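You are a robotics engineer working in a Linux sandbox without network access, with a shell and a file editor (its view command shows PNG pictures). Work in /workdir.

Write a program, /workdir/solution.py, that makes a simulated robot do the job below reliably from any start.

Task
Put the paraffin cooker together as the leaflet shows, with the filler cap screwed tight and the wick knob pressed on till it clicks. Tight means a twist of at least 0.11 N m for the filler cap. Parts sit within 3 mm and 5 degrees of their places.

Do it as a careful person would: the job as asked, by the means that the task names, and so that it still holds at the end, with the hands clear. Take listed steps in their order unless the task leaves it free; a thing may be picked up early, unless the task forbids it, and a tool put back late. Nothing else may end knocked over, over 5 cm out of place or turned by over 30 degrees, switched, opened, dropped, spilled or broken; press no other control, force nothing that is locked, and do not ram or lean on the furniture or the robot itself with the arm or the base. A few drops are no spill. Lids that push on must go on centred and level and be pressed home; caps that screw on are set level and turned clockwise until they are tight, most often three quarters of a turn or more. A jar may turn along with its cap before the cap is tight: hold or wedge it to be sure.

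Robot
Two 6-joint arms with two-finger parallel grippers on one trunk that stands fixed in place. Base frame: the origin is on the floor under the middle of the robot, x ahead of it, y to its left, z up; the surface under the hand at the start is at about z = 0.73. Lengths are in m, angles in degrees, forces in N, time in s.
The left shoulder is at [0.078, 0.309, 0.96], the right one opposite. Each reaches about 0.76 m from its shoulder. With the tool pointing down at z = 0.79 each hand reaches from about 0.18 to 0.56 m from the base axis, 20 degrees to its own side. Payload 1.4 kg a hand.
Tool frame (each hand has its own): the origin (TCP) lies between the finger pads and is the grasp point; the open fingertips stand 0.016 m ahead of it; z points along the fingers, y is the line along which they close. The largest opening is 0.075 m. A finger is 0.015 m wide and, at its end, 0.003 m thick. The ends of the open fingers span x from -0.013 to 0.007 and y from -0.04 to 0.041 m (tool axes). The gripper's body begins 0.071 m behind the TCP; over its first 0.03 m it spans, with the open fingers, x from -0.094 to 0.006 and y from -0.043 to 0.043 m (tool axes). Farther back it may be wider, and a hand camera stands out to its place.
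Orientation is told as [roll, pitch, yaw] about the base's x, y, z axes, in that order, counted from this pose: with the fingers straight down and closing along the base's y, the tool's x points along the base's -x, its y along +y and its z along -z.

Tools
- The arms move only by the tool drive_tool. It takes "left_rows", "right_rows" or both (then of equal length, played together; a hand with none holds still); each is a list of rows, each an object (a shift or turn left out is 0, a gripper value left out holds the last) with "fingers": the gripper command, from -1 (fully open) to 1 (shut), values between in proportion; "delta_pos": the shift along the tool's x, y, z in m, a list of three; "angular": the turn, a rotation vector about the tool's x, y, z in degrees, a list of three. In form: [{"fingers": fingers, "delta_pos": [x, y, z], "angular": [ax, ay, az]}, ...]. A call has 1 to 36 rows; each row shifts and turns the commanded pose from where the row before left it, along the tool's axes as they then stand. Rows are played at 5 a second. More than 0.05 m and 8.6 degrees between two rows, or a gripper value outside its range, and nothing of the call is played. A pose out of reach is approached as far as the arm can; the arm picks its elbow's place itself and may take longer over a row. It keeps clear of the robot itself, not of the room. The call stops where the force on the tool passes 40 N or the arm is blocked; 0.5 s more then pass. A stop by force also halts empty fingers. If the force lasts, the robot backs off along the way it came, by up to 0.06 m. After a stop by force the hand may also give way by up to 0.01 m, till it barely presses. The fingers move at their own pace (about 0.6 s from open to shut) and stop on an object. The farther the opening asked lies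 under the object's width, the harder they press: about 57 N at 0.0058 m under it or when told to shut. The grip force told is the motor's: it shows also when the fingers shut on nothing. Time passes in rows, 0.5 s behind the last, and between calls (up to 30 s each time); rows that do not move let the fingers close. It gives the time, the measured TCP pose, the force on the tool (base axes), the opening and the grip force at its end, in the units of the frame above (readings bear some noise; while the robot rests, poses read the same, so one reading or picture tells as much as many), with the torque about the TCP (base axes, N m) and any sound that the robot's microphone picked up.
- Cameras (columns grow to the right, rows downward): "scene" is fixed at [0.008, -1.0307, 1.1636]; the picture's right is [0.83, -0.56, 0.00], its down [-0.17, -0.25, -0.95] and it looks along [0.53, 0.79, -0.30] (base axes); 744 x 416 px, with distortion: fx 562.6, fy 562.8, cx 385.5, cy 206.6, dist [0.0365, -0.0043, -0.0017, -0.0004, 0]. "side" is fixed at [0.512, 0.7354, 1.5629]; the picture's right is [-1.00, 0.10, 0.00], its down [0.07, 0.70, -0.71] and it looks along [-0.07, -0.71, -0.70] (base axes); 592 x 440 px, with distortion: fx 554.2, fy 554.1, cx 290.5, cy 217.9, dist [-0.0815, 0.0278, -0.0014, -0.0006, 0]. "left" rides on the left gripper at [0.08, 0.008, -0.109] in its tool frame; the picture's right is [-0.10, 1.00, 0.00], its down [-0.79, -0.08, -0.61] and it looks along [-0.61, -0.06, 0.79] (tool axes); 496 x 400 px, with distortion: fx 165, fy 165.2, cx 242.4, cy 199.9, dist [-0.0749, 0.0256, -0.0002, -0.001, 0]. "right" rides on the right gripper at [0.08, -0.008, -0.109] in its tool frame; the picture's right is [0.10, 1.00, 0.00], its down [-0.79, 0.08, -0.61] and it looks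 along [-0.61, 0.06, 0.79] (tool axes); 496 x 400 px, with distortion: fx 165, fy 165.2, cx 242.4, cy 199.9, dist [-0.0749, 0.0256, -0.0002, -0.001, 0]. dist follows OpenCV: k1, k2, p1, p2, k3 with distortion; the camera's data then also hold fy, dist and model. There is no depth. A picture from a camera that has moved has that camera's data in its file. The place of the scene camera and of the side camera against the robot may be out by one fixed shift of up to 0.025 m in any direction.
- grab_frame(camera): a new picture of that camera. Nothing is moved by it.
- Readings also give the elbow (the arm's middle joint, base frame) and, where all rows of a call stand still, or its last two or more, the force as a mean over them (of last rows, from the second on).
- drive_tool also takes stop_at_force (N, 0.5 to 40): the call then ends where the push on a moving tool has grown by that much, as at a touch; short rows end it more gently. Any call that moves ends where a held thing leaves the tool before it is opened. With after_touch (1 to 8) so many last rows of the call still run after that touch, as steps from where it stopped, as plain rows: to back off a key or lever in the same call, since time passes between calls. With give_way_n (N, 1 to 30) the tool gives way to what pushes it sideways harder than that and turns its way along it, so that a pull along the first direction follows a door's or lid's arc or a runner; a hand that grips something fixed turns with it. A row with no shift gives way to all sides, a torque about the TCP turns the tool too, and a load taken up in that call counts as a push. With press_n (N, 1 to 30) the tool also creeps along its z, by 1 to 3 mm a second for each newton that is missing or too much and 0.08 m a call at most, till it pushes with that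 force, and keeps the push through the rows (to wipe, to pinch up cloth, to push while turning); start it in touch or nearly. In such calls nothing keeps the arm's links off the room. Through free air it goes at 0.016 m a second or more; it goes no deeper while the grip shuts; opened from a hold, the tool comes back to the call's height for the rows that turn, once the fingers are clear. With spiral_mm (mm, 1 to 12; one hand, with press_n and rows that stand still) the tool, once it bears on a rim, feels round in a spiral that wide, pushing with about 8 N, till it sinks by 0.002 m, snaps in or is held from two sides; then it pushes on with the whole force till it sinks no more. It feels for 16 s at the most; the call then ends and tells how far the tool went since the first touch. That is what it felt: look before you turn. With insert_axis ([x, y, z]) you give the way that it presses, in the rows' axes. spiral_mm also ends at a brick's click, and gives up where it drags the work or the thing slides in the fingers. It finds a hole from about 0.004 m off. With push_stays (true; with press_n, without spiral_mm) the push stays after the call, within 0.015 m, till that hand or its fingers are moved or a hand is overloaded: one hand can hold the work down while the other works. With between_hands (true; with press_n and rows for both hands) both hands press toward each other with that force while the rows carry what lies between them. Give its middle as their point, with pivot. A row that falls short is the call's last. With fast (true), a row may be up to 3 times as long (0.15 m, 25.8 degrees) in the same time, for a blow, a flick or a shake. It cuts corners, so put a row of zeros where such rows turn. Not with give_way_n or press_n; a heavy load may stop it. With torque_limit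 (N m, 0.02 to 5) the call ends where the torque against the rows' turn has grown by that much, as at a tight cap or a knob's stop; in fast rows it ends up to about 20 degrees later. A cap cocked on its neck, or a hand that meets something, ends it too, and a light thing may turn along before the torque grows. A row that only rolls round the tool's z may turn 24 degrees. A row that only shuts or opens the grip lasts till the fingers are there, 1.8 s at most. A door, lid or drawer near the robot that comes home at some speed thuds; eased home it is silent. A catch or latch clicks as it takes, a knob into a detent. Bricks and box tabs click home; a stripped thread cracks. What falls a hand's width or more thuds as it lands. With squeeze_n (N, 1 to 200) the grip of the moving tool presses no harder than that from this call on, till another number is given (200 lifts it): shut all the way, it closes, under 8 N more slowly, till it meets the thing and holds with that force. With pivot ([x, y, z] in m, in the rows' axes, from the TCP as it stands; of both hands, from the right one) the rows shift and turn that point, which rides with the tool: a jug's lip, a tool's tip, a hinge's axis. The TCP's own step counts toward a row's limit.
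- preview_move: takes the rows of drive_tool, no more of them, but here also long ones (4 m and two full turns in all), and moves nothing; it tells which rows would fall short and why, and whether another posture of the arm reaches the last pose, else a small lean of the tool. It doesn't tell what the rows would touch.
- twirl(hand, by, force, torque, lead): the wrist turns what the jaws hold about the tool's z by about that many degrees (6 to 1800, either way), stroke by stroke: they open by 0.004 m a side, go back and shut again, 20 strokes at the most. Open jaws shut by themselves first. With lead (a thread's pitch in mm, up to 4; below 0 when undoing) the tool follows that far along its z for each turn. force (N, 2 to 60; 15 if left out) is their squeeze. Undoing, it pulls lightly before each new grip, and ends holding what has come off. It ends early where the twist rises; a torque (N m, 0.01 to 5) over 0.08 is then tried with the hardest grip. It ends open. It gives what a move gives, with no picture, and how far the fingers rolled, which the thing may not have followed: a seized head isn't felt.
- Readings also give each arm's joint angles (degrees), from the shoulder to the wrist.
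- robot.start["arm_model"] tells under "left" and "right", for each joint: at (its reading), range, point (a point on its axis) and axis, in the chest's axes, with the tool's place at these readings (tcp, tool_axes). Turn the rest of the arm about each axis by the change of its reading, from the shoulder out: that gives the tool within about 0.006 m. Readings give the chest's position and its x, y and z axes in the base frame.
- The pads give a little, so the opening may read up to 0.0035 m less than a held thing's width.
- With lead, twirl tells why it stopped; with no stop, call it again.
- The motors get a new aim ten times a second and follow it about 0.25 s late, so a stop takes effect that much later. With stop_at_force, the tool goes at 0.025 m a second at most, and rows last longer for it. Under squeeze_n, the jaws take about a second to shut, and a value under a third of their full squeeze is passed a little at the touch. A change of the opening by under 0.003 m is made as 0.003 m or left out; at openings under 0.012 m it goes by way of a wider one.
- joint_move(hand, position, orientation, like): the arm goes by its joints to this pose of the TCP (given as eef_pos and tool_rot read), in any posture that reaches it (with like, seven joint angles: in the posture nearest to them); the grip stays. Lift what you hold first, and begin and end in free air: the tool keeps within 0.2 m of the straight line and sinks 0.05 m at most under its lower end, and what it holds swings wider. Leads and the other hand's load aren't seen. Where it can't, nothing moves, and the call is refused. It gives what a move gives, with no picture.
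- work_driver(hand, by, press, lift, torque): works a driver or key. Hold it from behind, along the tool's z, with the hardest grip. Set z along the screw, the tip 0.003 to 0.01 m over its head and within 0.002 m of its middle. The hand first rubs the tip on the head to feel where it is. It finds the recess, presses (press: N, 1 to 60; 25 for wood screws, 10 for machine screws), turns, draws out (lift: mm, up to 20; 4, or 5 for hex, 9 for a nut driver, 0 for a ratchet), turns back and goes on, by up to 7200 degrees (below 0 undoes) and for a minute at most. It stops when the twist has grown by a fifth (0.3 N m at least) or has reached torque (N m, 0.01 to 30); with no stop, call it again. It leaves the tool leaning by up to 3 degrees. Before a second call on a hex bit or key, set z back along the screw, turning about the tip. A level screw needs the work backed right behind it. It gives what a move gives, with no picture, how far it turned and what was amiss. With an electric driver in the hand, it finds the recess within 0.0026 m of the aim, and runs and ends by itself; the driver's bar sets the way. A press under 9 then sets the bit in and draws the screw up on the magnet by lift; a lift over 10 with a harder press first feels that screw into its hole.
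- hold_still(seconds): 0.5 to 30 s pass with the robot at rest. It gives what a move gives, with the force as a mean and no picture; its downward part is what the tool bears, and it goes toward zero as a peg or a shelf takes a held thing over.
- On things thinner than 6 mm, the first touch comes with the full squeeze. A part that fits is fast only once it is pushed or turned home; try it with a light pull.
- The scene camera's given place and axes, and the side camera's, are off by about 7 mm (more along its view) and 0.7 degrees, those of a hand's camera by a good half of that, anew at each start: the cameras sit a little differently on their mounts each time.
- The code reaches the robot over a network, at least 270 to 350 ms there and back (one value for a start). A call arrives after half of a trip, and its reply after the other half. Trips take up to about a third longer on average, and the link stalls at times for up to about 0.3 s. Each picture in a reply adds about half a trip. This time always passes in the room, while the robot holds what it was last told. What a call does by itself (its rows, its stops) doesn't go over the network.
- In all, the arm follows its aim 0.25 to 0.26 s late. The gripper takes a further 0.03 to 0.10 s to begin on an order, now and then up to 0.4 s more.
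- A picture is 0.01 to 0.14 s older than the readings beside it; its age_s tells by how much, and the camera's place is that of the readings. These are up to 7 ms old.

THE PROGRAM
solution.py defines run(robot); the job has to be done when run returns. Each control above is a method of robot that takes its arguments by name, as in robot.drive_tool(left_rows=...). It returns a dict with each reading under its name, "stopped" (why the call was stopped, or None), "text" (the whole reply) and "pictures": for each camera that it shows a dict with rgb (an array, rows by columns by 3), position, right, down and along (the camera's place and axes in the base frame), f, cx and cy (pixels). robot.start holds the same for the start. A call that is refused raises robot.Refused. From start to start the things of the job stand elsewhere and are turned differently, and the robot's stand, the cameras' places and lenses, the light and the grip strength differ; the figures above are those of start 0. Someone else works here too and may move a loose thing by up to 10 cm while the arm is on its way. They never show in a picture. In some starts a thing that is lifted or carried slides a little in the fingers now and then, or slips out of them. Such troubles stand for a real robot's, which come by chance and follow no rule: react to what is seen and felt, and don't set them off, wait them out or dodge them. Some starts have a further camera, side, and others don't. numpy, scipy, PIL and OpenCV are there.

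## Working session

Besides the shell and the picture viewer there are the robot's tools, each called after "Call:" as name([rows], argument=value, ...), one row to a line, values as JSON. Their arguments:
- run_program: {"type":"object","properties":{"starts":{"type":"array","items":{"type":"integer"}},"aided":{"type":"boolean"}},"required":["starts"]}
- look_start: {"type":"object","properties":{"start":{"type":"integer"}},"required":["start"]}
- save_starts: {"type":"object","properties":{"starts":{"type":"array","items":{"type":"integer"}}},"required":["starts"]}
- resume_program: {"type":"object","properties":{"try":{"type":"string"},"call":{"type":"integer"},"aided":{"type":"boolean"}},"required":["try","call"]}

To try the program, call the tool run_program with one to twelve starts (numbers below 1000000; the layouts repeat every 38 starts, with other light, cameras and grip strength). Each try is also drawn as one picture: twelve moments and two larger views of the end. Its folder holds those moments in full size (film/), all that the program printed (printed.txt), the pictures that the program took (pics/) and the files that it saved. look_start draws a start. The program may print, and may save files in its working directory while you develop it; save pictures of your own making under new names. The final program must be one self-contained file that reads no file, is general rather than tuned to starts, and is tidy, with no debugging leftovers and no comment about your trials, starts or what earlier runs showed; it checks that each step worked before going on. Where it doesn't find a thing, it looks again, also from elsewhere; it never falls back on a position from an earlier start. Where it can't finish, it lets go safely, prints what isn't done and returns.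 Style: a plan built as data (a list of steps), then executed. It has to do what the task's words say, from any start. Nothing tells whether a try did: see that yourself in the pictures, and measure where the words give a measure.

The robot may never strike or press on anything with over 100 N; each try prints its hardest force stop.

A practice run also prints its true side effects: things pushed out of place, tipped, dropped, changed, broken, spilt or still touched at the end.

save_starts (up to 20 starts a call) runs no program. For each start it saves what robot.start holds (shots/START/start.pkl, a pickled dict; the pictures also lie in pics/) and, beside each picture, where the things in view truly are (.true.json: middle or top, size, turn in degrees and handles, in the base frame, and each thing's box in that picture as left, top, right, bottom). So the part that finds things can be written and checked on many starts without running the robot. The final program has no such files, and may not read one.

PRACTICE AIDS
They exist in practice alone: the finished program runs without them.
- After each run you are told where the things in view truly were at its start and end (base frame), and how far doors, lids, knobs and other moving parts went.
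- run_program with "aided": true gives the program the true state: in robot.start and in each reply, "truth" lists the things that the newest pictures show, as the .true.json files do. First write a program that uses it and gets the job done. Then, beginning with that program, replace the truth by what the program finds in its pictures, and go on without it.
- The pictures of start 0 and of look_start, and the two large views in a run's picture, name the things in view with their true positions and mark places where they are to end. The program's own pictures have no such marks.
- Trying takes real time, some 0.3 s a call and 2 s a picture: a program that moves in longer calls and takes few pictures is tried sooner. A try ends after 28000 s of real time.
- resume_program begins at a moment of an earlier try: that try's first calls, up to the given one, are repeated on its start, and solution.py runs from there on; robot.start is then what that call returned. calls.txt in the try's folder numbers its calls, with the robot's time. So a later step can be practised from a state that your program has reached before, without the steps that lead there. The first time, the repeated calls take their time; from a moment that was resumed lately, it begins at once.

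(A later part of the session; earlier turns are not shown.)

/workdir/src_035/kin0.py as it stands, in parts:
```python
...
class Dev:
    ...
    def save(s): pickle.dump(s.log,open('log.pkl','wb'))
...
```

Call:
run_program(starts=[1066,1072,1073,1074,1075,1076,1077,1078,1079,1080,1081])

```text
start 1066: the program ran to its end; ended at 1063 s after 582 calls; force stops 0; side effects: none; picture: runs/035_start1066/film.png
truly, at the start (base frame, m): cooker tank middle [0.421, -0.006, 0.773], turned -87.0 degrees; wick carrier middle [0.311, 0.181, 0.749], turned 94.0 degrees; inner flame tube middle [0.259, -0.189, 0.772], turned -84.0 degrees; outer flame tube middle [0.263, -0.062, 0.772], turned 161.0 degrees; burner jacket middle [0.463, -0.379, 0.777], turned 177.0 degrees; flame spreader middle [0.323, -0.333, 0.744], turned -140.0 degrees; filler strainer middle [0.28, 0.235, 0.746], turned 80.0 degrees; cooker leg middle [0.41, 0.385, 0.798], turned -90.0 degrees; cooker leg middle [0.455, 0.385, 0.798], turned -90.0 degrees; cooker leg middle [0.5, 0.385, 0.798], turned -90.0 degrees; cooker leg middle [0.545, 0.385, 0.798], turned -90.0 degrees; cooker top middle [0.456, 0.225, 0.744], turned -91.0 degrees; pot stand middle [0.492, -0.217, 0.745], turned -90.0 degrees; filler cap middle [0.613, 0.421, 0.741], turned -100.0 degrees; wick knob middle [0.339, 0.447, 0.739], turned -74.0 degrees; blue mailer right inner wall middle [0.357, 0.585, 0.731], turned to 0.0 degrees (shut 90.0, open 0.0)
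truly, at the end (base frame, m): cooker tank middle [0.42, -0.007, 0.773], turned -91.0 degrees; wick carrier middle [0.42, -0.007, 0.799], turned 81.0 degrees; inner flame tube middle [0.42, -0.006, 0.844], turned -116.0 degrees; outer flame tube middle [0.42, -0.007, 0.838], turned 131.0 degrees; burner jacket middle [0.42, -0.006, 0.843], turned -123.0 degrees; flame spreader middle [0.42, -0.006, 0.89], turned -67.0 degrees; filler strainer middle [0.422, 0.07, 0.802], turned 112.0 degrees; cooker leg middle [0.475, -0.065, 0.842], turned -136.0 degrees; cooker leg middle [0.478, 0.049, 0.842], turned -136.0 degrees; cooker leg middle [0.362, -0.062, 0.842], turned -136.0 degrees; cooker leg middle [0.365, 0.051, 0.842], turned -148.0 degrees; cooker top middle [0.421, -0.007, 0.907], turned -91.0 degrees; pot stand middle [0.42, -0.006, 0.923], turned -91.0 degrees; filler cap middle [0.422, 0.07, 0.811], turned -159.0 degrees; wick knob middle [0.343, -0.005, 0.81], turned -106.0 degrees; blue mailer right inner wall middle [0.357, 0.585, 0.731], turned to 0.0 degrees (shut 90.0, open 0.0)
truly, parts that move: blue mailer right inner wall turns from 90 (shut) to 0 (open) degrees: 0 at the start, 0 to 0 on the way, 0 at the end
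put in pot stand: the pot stand slipped out of the fingers; trying again

start 1072: the program ran to its end; ended at 883 s after 408 calls; force stops 0; side effects: none; picture: runs/035_start1072/film.png
truly, at the start (base frame, m): cooker tank middle [0.444, -0.038, 0.773], turned -94.0 degrees; wick carrier middle [0.321, 0.352, 0.749], turned -71.0 degrees; inner flame tube middle [0.317, -0.335, 0.772], turned 22.0 degrees; outer flame tube middle [0.329, -0.231, 0.772], turned 28.0 degrees; burner jacket middle [0.529, -0.472, 0.777], turned -168.0 degrees; flame spreader middle [0.42, -0.458, 0.744], turned -5.0 degrees; filler strainer middle [0.313, 0.228, 0.746], turned 20.0 degrees; cooker leg middle [0.459, 0.335, 0.798], turned -90.0 degrees; cooker leg middle [0.504, 0.335, 0.798], turned -90.0 degrees; cooker leg middle [0.549, 0.335, 0.798], turned -90.0 degrees; cooker leg middle [0.594, 0.335, 0.798], turned -90.0 degrees; cooker top middle [0.531, 0.189, 0.744], turned -88.0 degrees; pot stand middle [0.507, -0.289, 0.745], turned -87.0 degrees; filler cap middle [0.536, 0.384, 0.741], turned -157.0 degrees; wick knob middle [0.398, 0.336, 0.739], turned -6.0 degrees; blue mailer right front ear middle [0.324, 0.603, 0.731], turned to -0.0 degrees (shut 90.0, open 0.0)
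truly, at the end (base frame, m): cooker tank middle [0.444, -0.038, 0.773], turned -94.0 degrees; wick carrier middle [0.443, -0.038, 0.799], turned -147.0 degrees; inner flame tube middle [0.443, -0.037, 0.844], turned 33.0 degrees; outer flame tube middle [0.443, -0.037, 0.838], turned 40.0 degrees; burner jacket middle [0.517, -0.343, 0.783], turned -165.0 degrees; flame spreader middle [0.42, -0.458, 0.744], turned -5.0 degrees; filler strainer middle [0.449, 0.039, 0.802], turned 16.0 degrees; cooker leg middle [0.459, 0.335, 0.798], turned -90.0 degrees; cooker leg middle [0.504, 0.335, 0.798], turned -90.0 degrees; cooker leg middle [0.549, 0.335, 0.798], turned -90.0 degrees; cooker leg middle [0.594, 0.335, 0.798], turned -90.0 degrees; cooker top middle [0.531, 0.189, 0.744], turned -88.0 degrees; pot stand middle [0.507, -0.288, 0.745], turned -87.0 degrees; filler cap middle [0.449, 0.039, 0.81], turned -176.0 degrees; wick knob middle [0.367, -0.032, 0.81], turned -41.0 degrees; blue mailer right front ear middle [0.324, 0.603, 0.731], turned to -0.0 degrees (shut 90.0, open 0.0)
truly, parts that move: blue mailer right front ear turns from 90 (shut) to 0 (open) degrees: -0 at the start, -0 to -0 on the way, -0 at the end; blue mailer right inner wall turns from 90 (shut) to 0 (open) degrees: 0 at the start, 0 to 0 on the way, 0 at the end
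put in burner jacket: the burner jacket slipped out of the fingers; trying again
put in burner jacket: the burner jacket is not where it was; trying again
put in burner jacket: the burner jacket is not where it was; trying again
put in burner jacket: the burner jacket is not where it was; trying again
put in burner jacket: the burner jacket is not where it was; trying again
put in burner jacket: the burner jacket is not where it was; trying again
put in burner jacket: the burner jacket is not where it was; trying again
Stopped: the burner jacket is not where it was. Not done: put in burner jacket, put in flame spreader, put in leg 1, put in leg 2, put in leg 3, put in leg 4, put in cooker top, put in pot stand

start 1073: the program ran to its end; ended at 1040 s after 587 calls; force stops 0; side effects: none; picture: runs/035_start1073/film.png
truly, at the start (base frame, m): cooker tank middle [0.483, 0.001, 0.773], turned -90.0 degrees; wick carrier middle [0.336, -0.01, 0.749], turned 120.0 degrees; inner flame tube middle [0.389, -0.255, 0.772], turned 157.0 degrees; outer flame tube middle [0.381, -0.386, 0.772], turned 172.0 degrees; burner jacket middle [0.538, -0.377, 0.777], turned 86.0 degrees; flame spreader middle [0.313, -0.275, 0.744], turned -175.0 degrees; filler strainer middle [0.335, 0.338, 0.746], turned 8.0 degrees; cooker leg middle [0.46, 0.385, 0.798], turned -90.0 degrees; cooker leg middle [0.505, 0.385, 0.798], turned -90.0 degrees; cooker leg middle [0.55, 0.385, 0.798], turned -90.0 degrees; cooker leg middle [0.595, 0.385, 0.798], turned -90.0 degrees; cooker top middle [0.517, 0.234, 0.744], turned 100.0 degrees; pot stand middle [0.525, -0.21, 0.745], turned -89.0 degrees; filler cap middle [0.355, 0.23, 0.741], turned 28.0 degrees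; wick knob middle [0.323, 0.093, 0.739], turned -96.0 degrees; blue mailer right front ear middle [0.324, 0.653, 0.731], turned to -0.0 degrees (shut 90.0, open 0.0)
truly, at the end (base frame, m): cooker tank middle [0.482, 0.002, 0.773], turned -88.0 degrees; wick carrier middle [0.482, 0.002, 0.799], turned 120.0 degrees; inner flame tube middle [0.483, 0.002, 0.844], turned 173.0 degrees; outer flame tube middle [0.483, 0.002, 0.838], turned -142.0 degrees; burner jacket middle [0.483, 0.003, 0.843], turned 130.0 degrees; flame spreader middle [0.483, 0.003, 0.89], turned 157.0 degrees; filler strainer middle [0.48, 0.079, 0.802], turned -30.0 degrees; cooker leg middle [0.54, -0.053, 0.842], turned -133.0 degrees; cooker leg middle [0.537, 0.06, 0.842], turned -133.0 degrees; cooker leg middle [0.427, -0.056, 0.842], turned -133.0 degrees; cooker leg middle [0.424, 0.057, 0.842], turned -147.0 degrees; cooker top middle [0.482, 0.002, 0.907], turned 92.0 degrees; pot stand middle [0.481, 0.003, 0.923], turned -88.0 degrees; filler cap middle [0.48, 0.079, 0.81], turned -1.0 degrees; wick knob middle [0.405, 0.0, 0.81], turned -65.0 degrees; blue mailer right inner wall middle [0.407, 0.585, 0.731], turned to 0.0 degrees (shut 90.0, open 0.0)
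truly, parts that move: blue mailer right front ear turns from 90 (shut) to 0 (open) degrees: -0 at the start, -0 to -0 on the way, -0 at the end; blue mailer right inner wall turns from 90 (shut) to 0 (open) degrees: 0 at the start, 0 to 0 on the way, 0 at the end
put in filler strainer: the filler strainer is not where it was; trying again

start 1074: the program ran to its end; ended at 1182 s after 624 calls; force stops 0; side effects: none; picture: runs/035_start1074/film.png
truly, at the start (base frame, m): cooker tank middle [0.462, -0.092, 0.773], turned -93.0 degrees; wick carrier middle [0.37, 0.089, 0.749], turned -114.0 degrees; inner flame tube middle [0.307, -0.251, 0.772], turned 75.0 degrees; outer flame tube middle [0.311, -0.324, 0.772], turned -4.0 degrees; burner jacket middle [0.422, -0.529, 0.777], turned -90.0 degrees; flame spreader middle [0.315, -0.182, 0.744], turned 10.0 degrees; filler strainer middle [0.389, 0.155, 0.746], turned 137.0 degrees; cooker leg middle [0.459, 0.285, 0.798], turned -90.0 degrees; cooker leg middle [0.504, 0.285, 0.798], turned -90.0 degrees; cooker leg middle [0.549, 0.285, 0.798], turned -90.0 degrees; cooker leg middle [0.594, 0.285, 0.798], turned -90.0 degrees; cooker top middle [0.53, 0.14, 0.744], turned -92.0 degrees; pot stand middle [0.493, -0.34, 0.745], turned -110.0 degrees; filler cap middle [0.298, 0.037, 0.741], turned 122.0 degrees; wick knob middle [0.747, 0.29, 0.739], turned 50.0 degrees; blue mailer right front ear middle [0.324, 0.553, 0.731], turned to -0.0 degrees (shut 90.0, open 0.0)
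truly, at the end (base frame, m): cooker tank middle [0.464, -0.093, 0.773], turned -94.0 degrees; wick carrier middle [0.464, -0.093, 0.799], turned -131.0 degrees; inner flame tube middle [0.464, -0.092, 0.844], turned 26.0 degrees; outer flame tube middle [0.465, -0.092, 0.838], turned 71.0 degrees; burner jacket middle [0.465, -0.093, 0.843], turned -32.0 degrees; flame spreader middle [0.464, -0.093, 0.89], turned 7.0 degrees; filler strainer middle [0.469, -0.016, 0.802], turned 133.0 degrees; cooker leg middle [0.517, -0.153, 0.842], turned -125.0 degrees; cooker leg middle [0.524, -0.039, 0.842], turned -139.0 degrees; cooker leg middle [0.404, -0.145, 0.842], turned -139.0 degrees; cooker leg middle [0.411, -0.032, 0.842], turned -138.0 degrees; cooker top middle [0.464, -0.093, 0.907], turned -93.0 degrees; pot stand middle [0.464, -0.091, 0.923], turned -93.0 degrees; filler cap middle [0.469, -0.016, 0.81], turned 118.0 degrees; wick knob middle [0.387, -0.088, 0.81], turned 13.0 degrees; blue mailer right front ear middle [0.324, 0.553, 0.731], turned to -0.0 degrees (shut 90.0, open 0.0)
truly, parts that move: blue mailer right front ear turns from 90 (shut) to 0 (open) degrees: -0 at the start, -0 to -0 on the way, -0 at the end; blue mailer right inner wall turns from 90 (shut) to 0 (open) degrees: 0 at the start, 0 to 0 on the way, 0 at the end
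put in outer flame tube: the outer flame tube is not where it was; trying again
put in pot stand: the pot stand is off centre; trying again

start 1075: the program ran to its end; ended at 1220 s after 626 calls; force stops 0; side effects: none; picture: runs/035_start1075/film.png
truly, at the start (base frame, m): cooker tank middle [0.461, -0.14, 0.773], turned -88.0 degrees; wick carrier middle [0.289, 0.019, 0.749], turned -142.0 degrees; inner flame tube middle [0.297, -0.189, 0.772], turned 16.0 degrees; outer flame tube middle [0.259, -0.33, 0.772], turned -108.0 degrees; burner jacket middle [0.492, -0.56, 0.777], turned 162.0 degrees; flame spreader middle [0.302, -0.444, 0.744], turned 119.0 degrees; filler strainer middle [0.308, 0.11, 0.746], turned 98.0 degrees; cooker leg middle [0.41, 0.235, 0.798], turned -90.0 degrees; cooker leg middle [0.455, 0.235, 0.798], turned -90.0 degrees; cooker leg middle [0.5, 0.235, 0.798], turned -90.0 degrees; cooker leg middle [0.545, 0.235, 0.798], turned -90.0 degrees; cooker top middle [0.501, 0.098, 0.744], turned -90.0 degrees; pot stand middle [0.481, -0.365, 0.745], turned -92.0 degrees; filler cap middle [0.315, 0.189, 0.741], turned 24.0 degrees; wick knob middle [0.357, 0.095, 0.739], turned -72.0 degrees; blue mailer right inner wall middle [0.357, 0.435, 0.731], turned to 0.0 degrees (shut 90.0, open 0.0)
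truly, at the end (base frame, m): cooker tank middle [0.464, -0.148, 0.773], turned -96.0 degrees; wick carrier middle [0.464, -0.148, 0.799], turned -175.0 degrees; inner flame tube middle [0.464, -0.147, 0.844], turned -5.0 degrees; outer flame tube middle [0.464, -0.147, 0.838], turned -10.0 degrees; burner jacket middle [0.464, -0.147, 0.843], turned -169.0 degrees; flame spreader middle [0.463, -0.147, 0.89], turned -156.0 degrees; filler strainer middle [0.471, -0.071, 0.802], turned 83.0 degrees; cooker leg middle [0.514, -0.21, 0.842], turned -111.0 degrees; cooker leg middle [0.526, -0.097, 0.842], turned -141.0 degrees; cooker leg middle [0.402, -0.198, 0.842], turned -141.0 degrees; cooker leg middle [0.414, -0.085, 0.842], turned -140.0 degrees; cooker top middle [0.464, -0.147, 0.907], turned -96.0 degrees; pot stand middle [0.464, -0.148, 0.923], turned -96.0 degrees; filler cap middle [0.472, -0.071, 0.811], turned -2.0 degrees; wick knob middle [0.387, -0.14, 0.81], turned -122.0 degrees; blue mailer right front ear middle [0.274, 0.503, 0.731], turned to -0.0 degrees (shut 90.0, open 0.0)
truly, parts that move: blue mailer right inner wall turns from 90 (shut) to 0 (open) degrees: 0 at the start, 0 to 0 on the way, 0 at the end; blue mailer right front ear turns from 90 (shut) to 0 (open) degrees: -0 at the start, -0 to -0 on the way, -0 at the end
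put in filler cap: the filler cap is not where it was; trying again
put in burner jacket: the burner jacket slipped out of the fingers; trying again
put in burner jacket: the burner jacket slipped out of the fingers; trying again
put in cooker top: the tank is not where it was; trying again

start 1076: the program ran to its end; ended at 1211 s after 636 calls; force stops 0; side effects: none; picture: runs/035_start1076/film.png
truly, at the start (base frame, m): cooker tank middle [0.386, -0.146, 0.773], turned -87.0 degrees; wick carrier middle [0.226, 0.103, 0.749], turned 143.0 degrees; inner flame tube middle [0.284, 0.026, 0.772], turned 59.0 degrees; outer flame tube middle [0.256, -0.515, 0.772], turned -154.0 degrees; burner jacket middle [0.381, -0.566, 0.777], turned -136.0 degrees; flame spreader middle [0.295, -0.331, 0.744], turned -151.0 degrees; filler strainer middle [0.238, -0.213, 0.746], turned -130.0 degrees; cooker leg middle [0.359, 0.235, 0.798], turned -90.0 degrees; cooker leg middle [0.404, 0.235, 0.798], turned -90.0 degrees; cooker leg middle [0.449, 0.235, 0.798], turned -90.0 degrees; cooker leg middle [0.494, 0.235, 0.798], turned -90.0 degrees; cooker top middle [0.439, 0.084, 0.744], turned -89.0 degrees; pot stand middle [0.454, -0.37, 0.745], turned -95.0 degrees; filler cap middle [0.215, 0.178, 0.741], turned 152.0 degrees; wick knob middle [0.58, 0.229, 0.739], turned -77.0 degrees; candle pack middle [0.422, 0.348, 0.748], turned 0.0 degrees
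truly, at the end (base frame, m): cooker tank middle [0.392, -0.147, 0.773], turned -90.0 degrees; wick carrier middle [0.391, -0.147, 0.799], turned 67.0 degrees; inner flame tube middle [0.392, -0.146, 0.844], turned 28.0 degrees; outer flame tube middle [0.392, -0.146, 0.838], turned -84.0 degrees; burner jacket middle [0.392, -0.147, 0.843], turned -76.0 degrees; flame spreader middle [0.391, -0.146, 0.89], turned -92.0 degrees; filler strainer middle [0.391, -0.07, 0.802], turned 126.0 degrees; cooker leg middle [0.448, -0.203, 0.842], turned -104.0 degrees; cooker leg middle [0.335, -0.204, 0.842], turned -135.0 degrees; cooker leg middle [0.448, -0.09, 0.842], turned -135.0 degrees; cooker leg middle [0.335, -0.09, 0.842], turned -120.0 degrees; cooker top middle [0.392, -0.147, 0.907], turned -90.0 degrees; pot stand middle [0.39, -0.147, 0.923], turned -91.0 degrees; filler cap middle [0.392, -0.07, 0.81], turned 61.0 degrees; wick knob middle [0.315, -0.147, 0.81], turned -137.0 degrees; blue mailer right wall top middle [0.307, 0.466, 0.731], turned to 0.0 degrees (shut 90.0, open 0.0)
truly, parts that move: blue mailer right inner wall turns from 90 (shut) to 0 (open) degrees: 0 at the start, 0 to 0 on the way, 0 at the end; blue mailer right wall top turns from 90 (shut) to 0 (open) degrees: 0 at the start, 0 to 0 on the way, 0 at the end
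put in filler strainer: the filler strainer slipped out of the fingers; trying again
put in outer flame tube: the outer flame tube is not where it was; trying again

start 1077: the program ran to its end; ended at 1130 s after 630 calls; force stops 0; side effects: none; picture: runs/035_start1077/film.png
truly, at the start (base frame, m): cooker tank middle [0.512, -0.139, 0.773], turned -87.0 degrees; wick carrier middle [0.355, -0.154, 0.749], turned -93.0 degrees; inner flame tube middle [0.381, -0.298, 0.772], turned 86.0 degrees; outer flame tube middle [0.387, -0.395, 0.772], turned -84.0 degrees; burner jacket middle [0.483, -0.534, 0.777], turned -88.0 degrees; flame spreader middle [0.373, -0.514, 0.744], turned 177.0 degrees; filler strainer middle [0.381, -0.062, 0.746], turned 1.0 degrees; cooker leg middle [0.51, 0.235, 0.798], turned -90.0 degrees; cooker leg middle [0.555, 0.235, 0.798], turned -90.0 degrees; cooker leg middle [0.6, 0.235, 0.798], turned -90.0 degrees; cooker leg middle [0.645, 0.235, 0.798], turned -90.0 degrees; cooker top middle [0.587, 0.083, 0.744], turned -90.0 degrees; pot stand middle [0.592, -0.367, 0.745], turned -90.0 degrees; filler cap middle [0.374, 0.243, 0.741], turned -4.0 degrees; wick knob middle [0.371, 0.141, 0.739], turned -174.0 degrees; blue mailer right front ear middle [0.374, 0.503, 0.731], turned to -0.0 degrees (shut 90.0, open 0.0)
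truly, at the end (base frame, m): cooker tank middle [0.514, -0.142, 0.773], turned -87.0 degrees; wick carrier middle [0.514, -0.142, 0.799], turned -107.0 degrees; inner flame tube middle [0.514, -0.142, 0.844], turned 92.0 degrees; outer flame tube middle [0.514, -0.142, 0.838], turned -51.0 degrees; burner jacket middle [0.515, -0.142, 0.843], turned -30.0 degrees; flame spreader middle [0.515, -0.142, 0.89], turned -125.0 degrees; filler strainer middle [0.51, -0.066, 0.802], turned -11.0 degrees; cooker leg middle [0.573, -0.196, 0.842], turned -87.0 degrees; cooker leg middle [0.46, -0.201, 0.842], turned -132.0 degrees; cooker leg middle [0.568, -0.083, 0.842], turned -131.0 degrees; cooker leg middle [0.455, -0.088, 0.842], turned -132.0 degrees; cooker top middle [0.514, -0.142, 0.907], turned -87.0 degrees; pot stand middle [0.515, -0.142, 0.923], turned -86.0 degrees; filler cap middle [0.511, -0.065, 0.81], turned -47.0 degrees; wick knob middle [0.437, -0.146, 0.81], turned 143.0 degrees; blue mailer right front ear middle [0.374, 0.503, 0.731], turned to -0.0 degrees (shut 90.0, open 0.0)
truly, parts that move: blue mailer right front ear turns from 90 (shut) to 0 (open) degrees: -0 at the start, -0 to -0 on the way, -0 at the end; blue mailer right inner wall turns from 90 (shut) to 0 (open) degrees: 0 at the start, 0 to 0 on the way, 0 at the end
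put in inner flame tube: the inner flame tube slipped out of the fingers; trying again
put in flame spreader: the flame spreader slipped out of the fingers; trying again
put in pot stand: the pot stand is off centre; trying again

start 1078: the program ran to its end; ended at 1099 s after 593 calls; force stops 0; side effects: none; picture: runs/035_start1078/film.png
truly, at the start (base frame, m): cooker tank middle [0.489, -0.073, 0.773], turned -88.0 degrees; wick carrier middle [0.371, 0.3, 0.749], turned 36.0 degrees; inner flame tube middle [0.639, -0.168, 0.772], turned 39.0 degrees; outer flame tube middle [0.403, -0.29, 0.772], turned 78.0 degrees; burner jacket middle [0.69, -0.513, 0.777], turned 117.0 degrees; flame spreader middle [0.403, -0.419, 0.744], turned 5.0 degrees; filler strainer middle [0.359, 0.11, 0.746], turned -11.0 degrees; cooker leg middle [0.51, 0.285, 0.798], turned -90.0 degrees; cooker leg middle [0.555, 0.285, 0.798], turned -90.0 degrees; cooker leg middle [0.6, 0.285, 0.798], turned -90.0 degrees; cooker leg middle [0.645, 0.285, 0.798], turned -90.0 degrees; cooker top middle [0.549, 0.16, 0.744], turned 3.0 degrees; pot stand middle [0.571, -0.316, 0.745], turned -96.0 degrees; filler cap middle [0.374, 0.232, 0.741], turned 96.0 degrees; wick knob middle [0.76, 0.154, 0.739], turned -118.0 degrees; blue mailer right front ear middle [0.374, 0.553, 0.731], turned to -0.0 degrees (shut 90.0, open 0.0)
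truly, at the end (base frame, m): cooker tank middle [0.489, -0.071, 0.773], turned -86.0 degrees; wick carrier middle [0.489, -0.071, 0.799], turned -20.0 degrees; inner flame tube middle [0.49, -0.071, 0.844], turned 58.0 degrees; outer flame tube middle [0.489, -0.071, 0.838], turned 112.0 degrees; burner jacket middle [0.489, -0.071, 0.843], turned 146.0 degrees; flame spreader middle [0.489, -0.071, 0.89], turned 53.0 degrees; filler strainer middle [0.483, 0.006, 0.802], turned -7.0 degrees; cooker leg middle [0.55, -0.123, 0.842], turned -116.0 degrees; cooker leg middle [0.437, -0.132, 0.842], turned -131.0 degrees; cooker leg middle [0.541, -0.011, 0.842], turned -130.0 degrees; cooker leg middle [0.428, -0.019, 0.842], turned -131.0 degrees; cooker top middle [0.489, -0.071, 0.907], turned 4.0 degrees; pot stand middle [0.489, -0.071, 0.923], turned -85.0 degrees; filler cap middle [0.483, 0.005, 0.81], turned 101.0 degrees; wick knob middle [0.412, -0.077, 0.81], turned -139.0 degrees; blue mailer right front ear middle [0.374, 0.553, 0.731], turned to -0.0 degrees (shut 90.0, open 0.0)
truly, parts that move: blue mailer right front ear turns from 90 (shut) to 0 (open) degrees: -0 at the start, -0 to -0 on the way, -0 at the end; blue mailer right inner wall turns from 90 (shut) to 0 (open) degrees: 0 at the start, 0 to 0 on the way, 0 at the end

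start 1079: the program ran to its end; ended at 1132 s after 615 calls; force stops 0; side effects: none; picture: runs/035_start1079/film.png
truly, at the start (base frame, m): cooker tank middle [0.522, -0.145, 0.773], turned -90.0 degrees; wick carrier middle [0.362, -0.002, 0.749], turned -114.0 degrees; inner flame tube middle [0.35, -0.468, 0.772], turned 23.0 degrees; outer flame tube middle [0.368, -0.215, 0.772], turned -29.0 degrees; burner jacket middle [0.5, -0.529, 0.777], turned -97.0 degrees; flame spreader middle [0.369, -0.317, 0.744], turned -63.0 degrees; filler strainer middle [0.396, 0.308, 0.746], turned 89.0 degrees; cooker leg middle [0.509, 0.235, 0.798], turned -90.0 degrees; cooker leg middle [0.554, 0.235, 0.798], turned -90.0 degrees; cooker leg middle [0.599, 0.235, 0.798], turned -90.0 degrees; cooker leg middle [0.644, 0.235, 0.798], turned -90.0 degrees; cooker top middle [0.551, 0.084, 0.744], turned -174.0 degrees; pot stand middle [0.595, -0.353, 0.745], turned -89.0 degrees; filler cap middle [0.666, -0.115, 0.741], turned 71.0 degrees; wick knob middle [0.373, 0.195, 0.739], turned -105.0 degrees; blue mailer right front ear middle [0.374, 0.503, 0.731], turned to -0.0 degrees (shut 90.0, open 0.0)
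truly, at the end (base frame, m): cooker tank middle [0.523, -0.143, 0.773], turned -89.0 degrees; wick carrier middle [0.522, -0.143, 0.799], turned -142.0 degrees; inner flame tube middle [0.523, -0.143, 0.844], turned 69.0 degrees; outer flame tube middle [0.522, -0.143, 0.838], turned -27.0 degrees; burner jacket middle [0.523, -0.143, 0.843], turned -53.0 degrees; flame spreader middle [0.524, -0.143, 0.89], turned -45.0 degrees; filler strainer middle [0.521, -0.066, 0.802], turned 25.0 degrees; cooker leg middle [0.581, -0.199, 0.842], turned -90.0 degrees; cooker leg middle [0.468, -0.201, 0.842], turned -134.0 degrees; cooker leg middle [0.578, -0.086, 0.842], turned -134.0 degrees; cooker leg middle [0.465, -0.088, 0.842], turned -134.0 degrees; cooker top middle [0.523, -0.144, 0.907], turned -179.0 degrees; pot stand middle [0.524, -0.142, 0.923], turned -88.0 degrees; filler cap middle [0.521, -0.067, 0.811], turned 30.0 degrees; wick knob middle [0.446, -0.145, 0.81], turned -148.0 degrees; blue mailer right front ear middle [0.374, 0.503, 0.731], turned to -0.0 degrees (shut 90.0, open 0.0)
truly, parts that move: blue mailer right front ear turns from 90 (shut) to 0 (open) degrees: -0 at the start, -0 to -0 on the way, -0 at the end; blue mailer right inner wall turns from 90 (shut) to 0 (open) degrees: 0 at the start, 0 to 0 on the way, 0 at the end

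start 1080: the program ran to its end; ended at 1071 s after 596 calls; force stops 0; side effects: none; picture: runs/035_start1080/film.png
truly, at the start (base frame, m): cooker tank middle [0.542, -0.148, 0.773], turned -95.0 degrees; wick carrier middle [0.378, -0.106, 0.749], turned 14.0 degrees; inner flame tube middle [0.38, -0.189, 0.772], turned -133.0 degrees; outer flame tube middle [0.367, -0.372, 0.772], turned 47.0 degrees; burner jacket middle [0.518, -0.556, 0.777], turned 94.0 degrees; flame spreader middle [0.382, -0.483, 0.744], turned 168.0 degrees; filler strainer middle [0.473, 0.289, 0.746], turned 68.0 degrees; cooker leg middle [0.51, 0.235, 0.798], turned -90.0 degrees; cooker leg middle [0.555, 0.235, 0.798], turned -90.0 degrees; cooker leg middle [0.6, 0.235, 0.798], turned -90.0 degrees; cooker leg middle [0.645, 0.235, 0.798], turned -90.0 degrees; cooker top middle [0.542, 0.084, 0.744], turned -95.0 degrees; pot stand middle [0.53, -0.383, 0.745], turned -87.0 degrees; filler cap middle [0.376, -0.027, 0.741], turned 126.0 degrees; wick knob middle [0.434, 0.228, 0.739], turned 116.0 degrees; blue mailer right front ear middle [0.374, 0.503, 0.731], turned to -0.0 degrees (shut 90.0, open 0.0)
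truly, at the end (base frame, m): cooker tank middle [0.549, -0.152, 0.773], turned -98.0 degrees; wick carrier middle [0.548, -0.153, 0.799], turned -37.0 degrees; inner flame tube middle [0.549, -0.152, 0.844], turned -126.0 degrees; outer flame tube middle [0.549, -0.152, 0.838], turned 89.0 degrees; burner jacket middle [0.549, -0.151, 0.843], turned 131.0 degrees; flame spreader middle [0.55, -0.152, 0.89], turned -142.0 degrees; filler strainer middle [0.559, -0.076, 0.802], turned 17.0 degrees; cooker leg middle [0.597, -0.216, 0.842], turned -97.0 degrees; cooker leg middle [0.613, -0.104, 0.842], turned -127.0 degrees; cooker leg middle [0.485, -0.201, 0.842], turned -127.0 degrees; cooker leg middle [0.5, -0.089, 0.842], turned -143.0 degrees; cooker top middle [0.549, -0.152, 0.907], turned -98.0 degrees; pot stand middle [0.548, -0.153, 0.923], turned -98.0 degrees; filler cap middle [0.559, -0.076, 0.81], turned 118.0 degrees; wick knob middle [0.473, -0.142, 0.81], turned 108.0 degrees; blue mailer right front ear middle [0.374, 0.503, 0.731], turned to -0.0 degrees (shut 90.0, open 0.0)
truly, parts that move: blue mailer right front ear turns from 90 (shut) to 0 (open) degrees: -0 at the start, -0 to -0 on the way, -0 at the end; blue mailer right inner wall turns from 90 (shut) to 0 (open) degrees: 0 at the start, 0 to 0 on the way, 0 at the end

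start 1081: the program ran to its end; ended at 1125 s after 621 calls; force stops 0; side effects: none; picture: runs/035_start1081/film.png
truly, at the start (base frame, m): cooker tank middle [0.472, -0.045, 0.773], turned -90.0 degrees; wick carrier middle [0.362, 0.425, 0.749], turned 16.0 degrees; inner flame tube middle [0.357, -0.205, 0.772], turned 74.0 degrees; outer flame tube middle [0.334, -0.42, 0.772], turned 58.0 degrees; burner jacket middle [0.565, -0.471, 0.777], turned -154.0 degrees; flame spreader middle [0.342, -0.323, 0.744], turned -34.0 degrees; filler strainer middle [0.335, 0.101, 0.746], turned -142.0 degrees; cooker leg middle [0.46, 0.335, 0.798], turned -90.0 degrees; cooker leg middle [0.505, 0.335, 0.798], turned -90.0 degrees; cooker leg middle [0.55, 0.335, 0.798], turned -90.0 degrees; cooker leg middle [0.595, 0.335, 0.798], turned -90.0 degrees; cooker top middle [0.542, 0.194, 0.744], turned -91.0 degrees; pot stand middle [0.539, -0.27, 0.745], turned -85.0 degrees; filler cap middle [0.659, 0.352, 0.741], turned 95.0 degrees; wick knob middle [0.353, 0.314, 0.739], turned -25.0 degrees; blue mailer right inner wall middle [0.407, 0.535, 0.731], turned to 0.0 degrees (shut 90.0, open 0.0)
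truly, at the end (base frame, m): cooker tank middle [0.473, -0.046, 0.773], turned -87.0 degrees; wick carrier middle [0.472, -0.046, 0.799], turned -58.0 degrees; inner flame tube middle [0.473, -0.045, 0.844], turned 91.0 degrees; outer flame tube middle [0.473, -0.045, 0.838], turned 111.0 degrees; burner jacket middle [0.472, -0.045, 0.843], turned -120.0 degrees; flame spreader middle [0.473, -0.045, 0.89], turned 28.0 degrees; filler strainer middle [0.469, 0.031, 0.802], turned -142.0 degrees; cooker leg middle [0.531, -0.1, 0.842], turned -118.0 degrees; cooker leg middle [0.526, 0.014, 0.842], turned -132.0 degrees; cooker leg middle [0.419, -0.105, 0.842], turned -133.0 degrees; cooker leg middle [0.413, 0.008, 0.842], turned -132.0 degrees; cooker top middle [0.473, -0.046, 0.907], turned -87.0 degrees; pot stand middle [0.474, -0.045, 0.923], turned -87.0 degrees; filler cap middle [0.469, 0.031, 0.81], turned 64.0 degrees; wick knob middle [0.396, -0.049, 0.81], turned -23.0 degrees; blue mailer right front ear middle [0.324, 0.603, 0.731], turned to -0.0 degrees (shut 90.0, open 0.0)
truly, parts that move: blue mailer right inner wall turns from 90 (shut) to 0 (open) degrees: 0 at the start, 0 to 0 on the way, 0 at the end; blue mailer right front ear turns from 90 (shut) to 0 (open) degrees: -0 at the start, -0 to -0 on the way, -0 at the end
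put in outer flame tube: the outer flame tube is not where it was; trying again
```

View /workdir/runs/035_start1072/film.png

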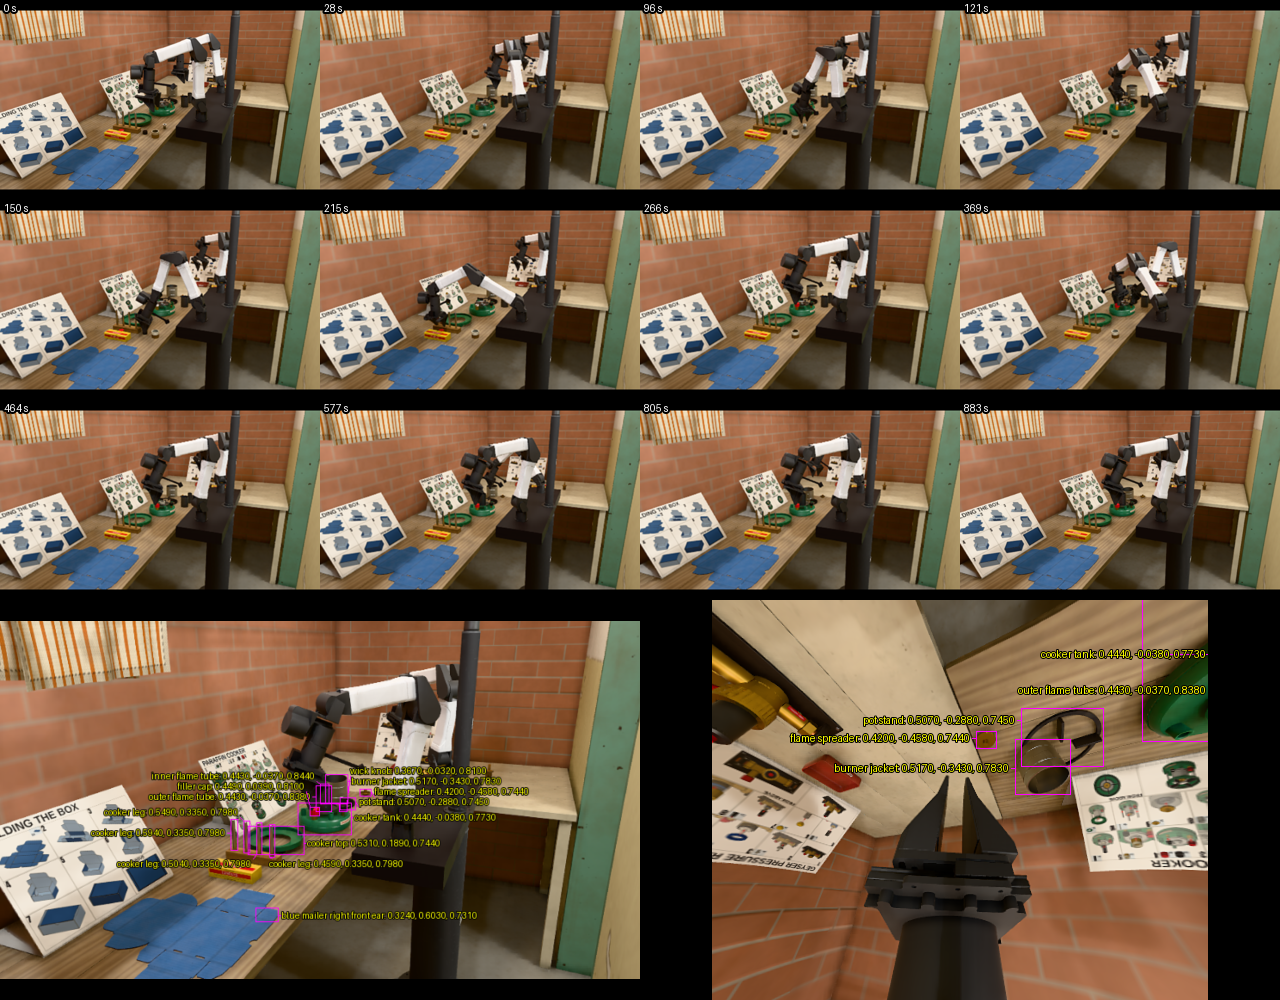

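```bash
cd /workdir; python - <<'E'
from PIL import Image
W=Image.new('RGB',(640*3,360*4))
for i,k in enumerate([1066,1073,1074,1075,1076,1077,1078,1079,1080,1081]):
    W.paste(Image.open(f'runs/035_start{k}/film.png').convert('RGB').crop((0,620,640,980)),(640*(i%3),360*(i//3)))
W.save('/tmp/ends.png')
E
for k in 1066 1072 1073 1074 1075 1076 1077 1078 1079 1080 1081; do echo $k $(grep -ci "thud" runs/035_start$k/calls.txt) $(grep -c slipped runs/035_start$k/printed.txt); done; tail -5 runs/035_start1072/calls.txt | cut -c1-200; ls runs/035_start1072/pics/*.png | tail -60 | xargs -n1 basename | tr '\n' ' '; cmp solution.py runs/035_start1081/solution.py && echo same
```

```text
1066 0 1
1072 0 1
1073 0 0
1074 0 0
1075 0 2
1076 0 1
1077 0 2
1078 0 0
1079 0 0
1080 0 0
1081 0 0
404 866.4 s grab_frame
405 871.7 s drive_tool
406 877.9 s drive_tool
407 878.2 s grab_frame
408 882.6 s drive_tool
273_right.png 278_right.png 281_right.png 296_right.png 300_right.png 303_right.png 308_right.png 311_right.png 325_right.png 328_right.png 331_right.png 340_right.png 342_right.png 344_right.png 346_right.png 348_right.png 351_right.png 354_right.png 357_right.png 359_right.png 361_right.png 363_right.png 366_right.png 368_right.png 371_right.png 374_right.png 376_right.png 378_right.png 381_right.png 383_right.png 385_right.png 388_right.png 391_right.png 393_right.png 396_right.png 398_right.png 400_right.png 402_right.png 405_right.png 408_right.png 410_right.png 413_right.png 415_right.png 417_right.png 419_right.png 422_right.png 425_right.png 427_right.png 430_right.png 432_right.png 434_right.png 436_right.png 439_right.png 442_right.png 444_right.png 447_right.png 449_right.png 451_right.png 453_right.png 456_right.png same
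```

View /tmp/ends.png

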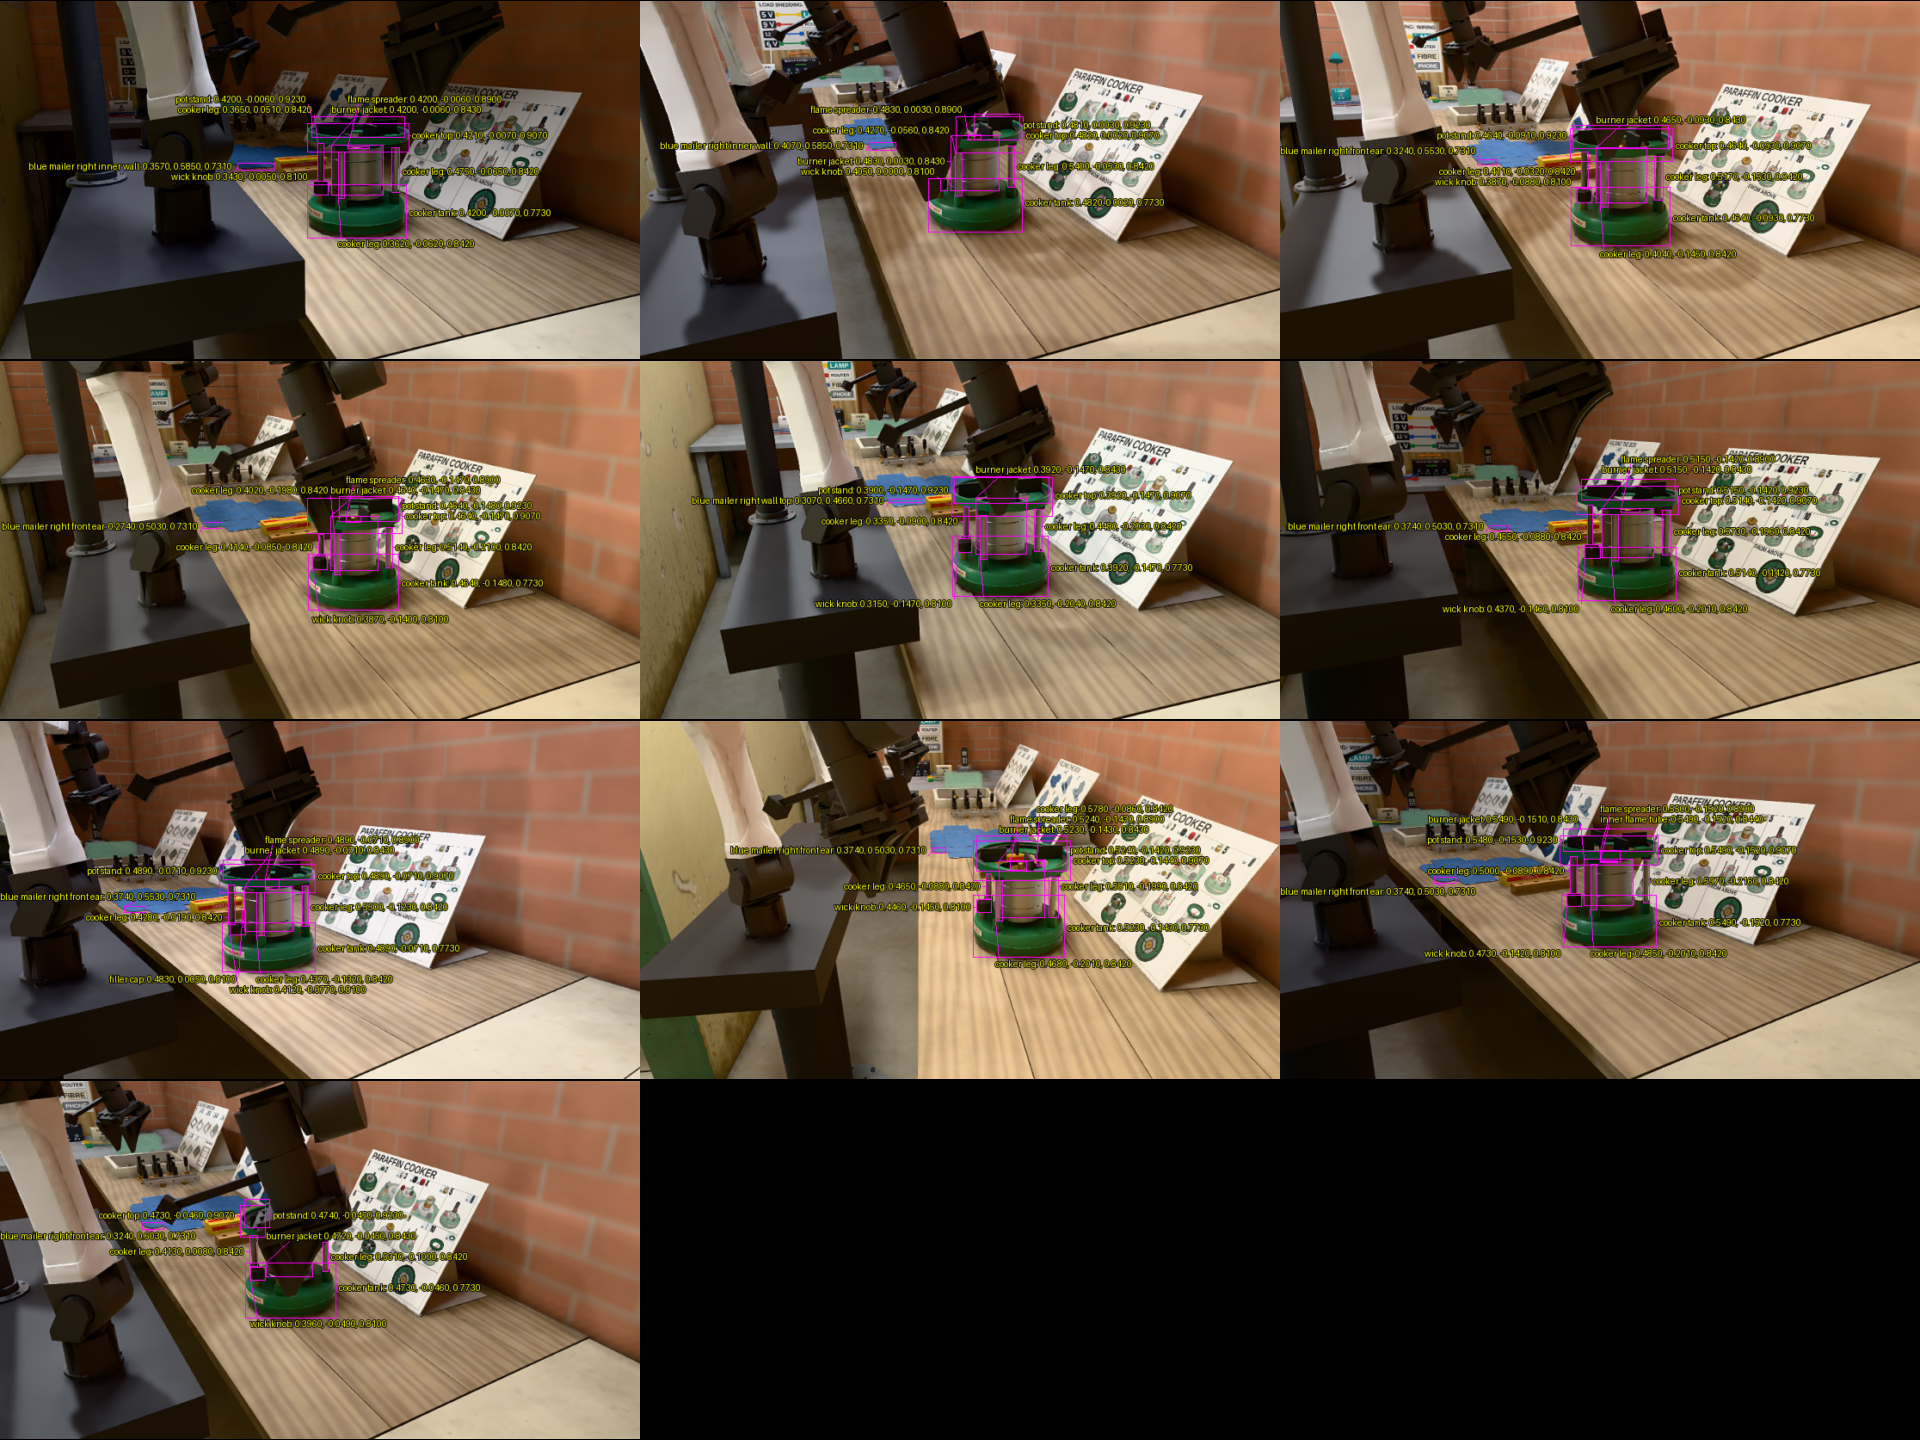

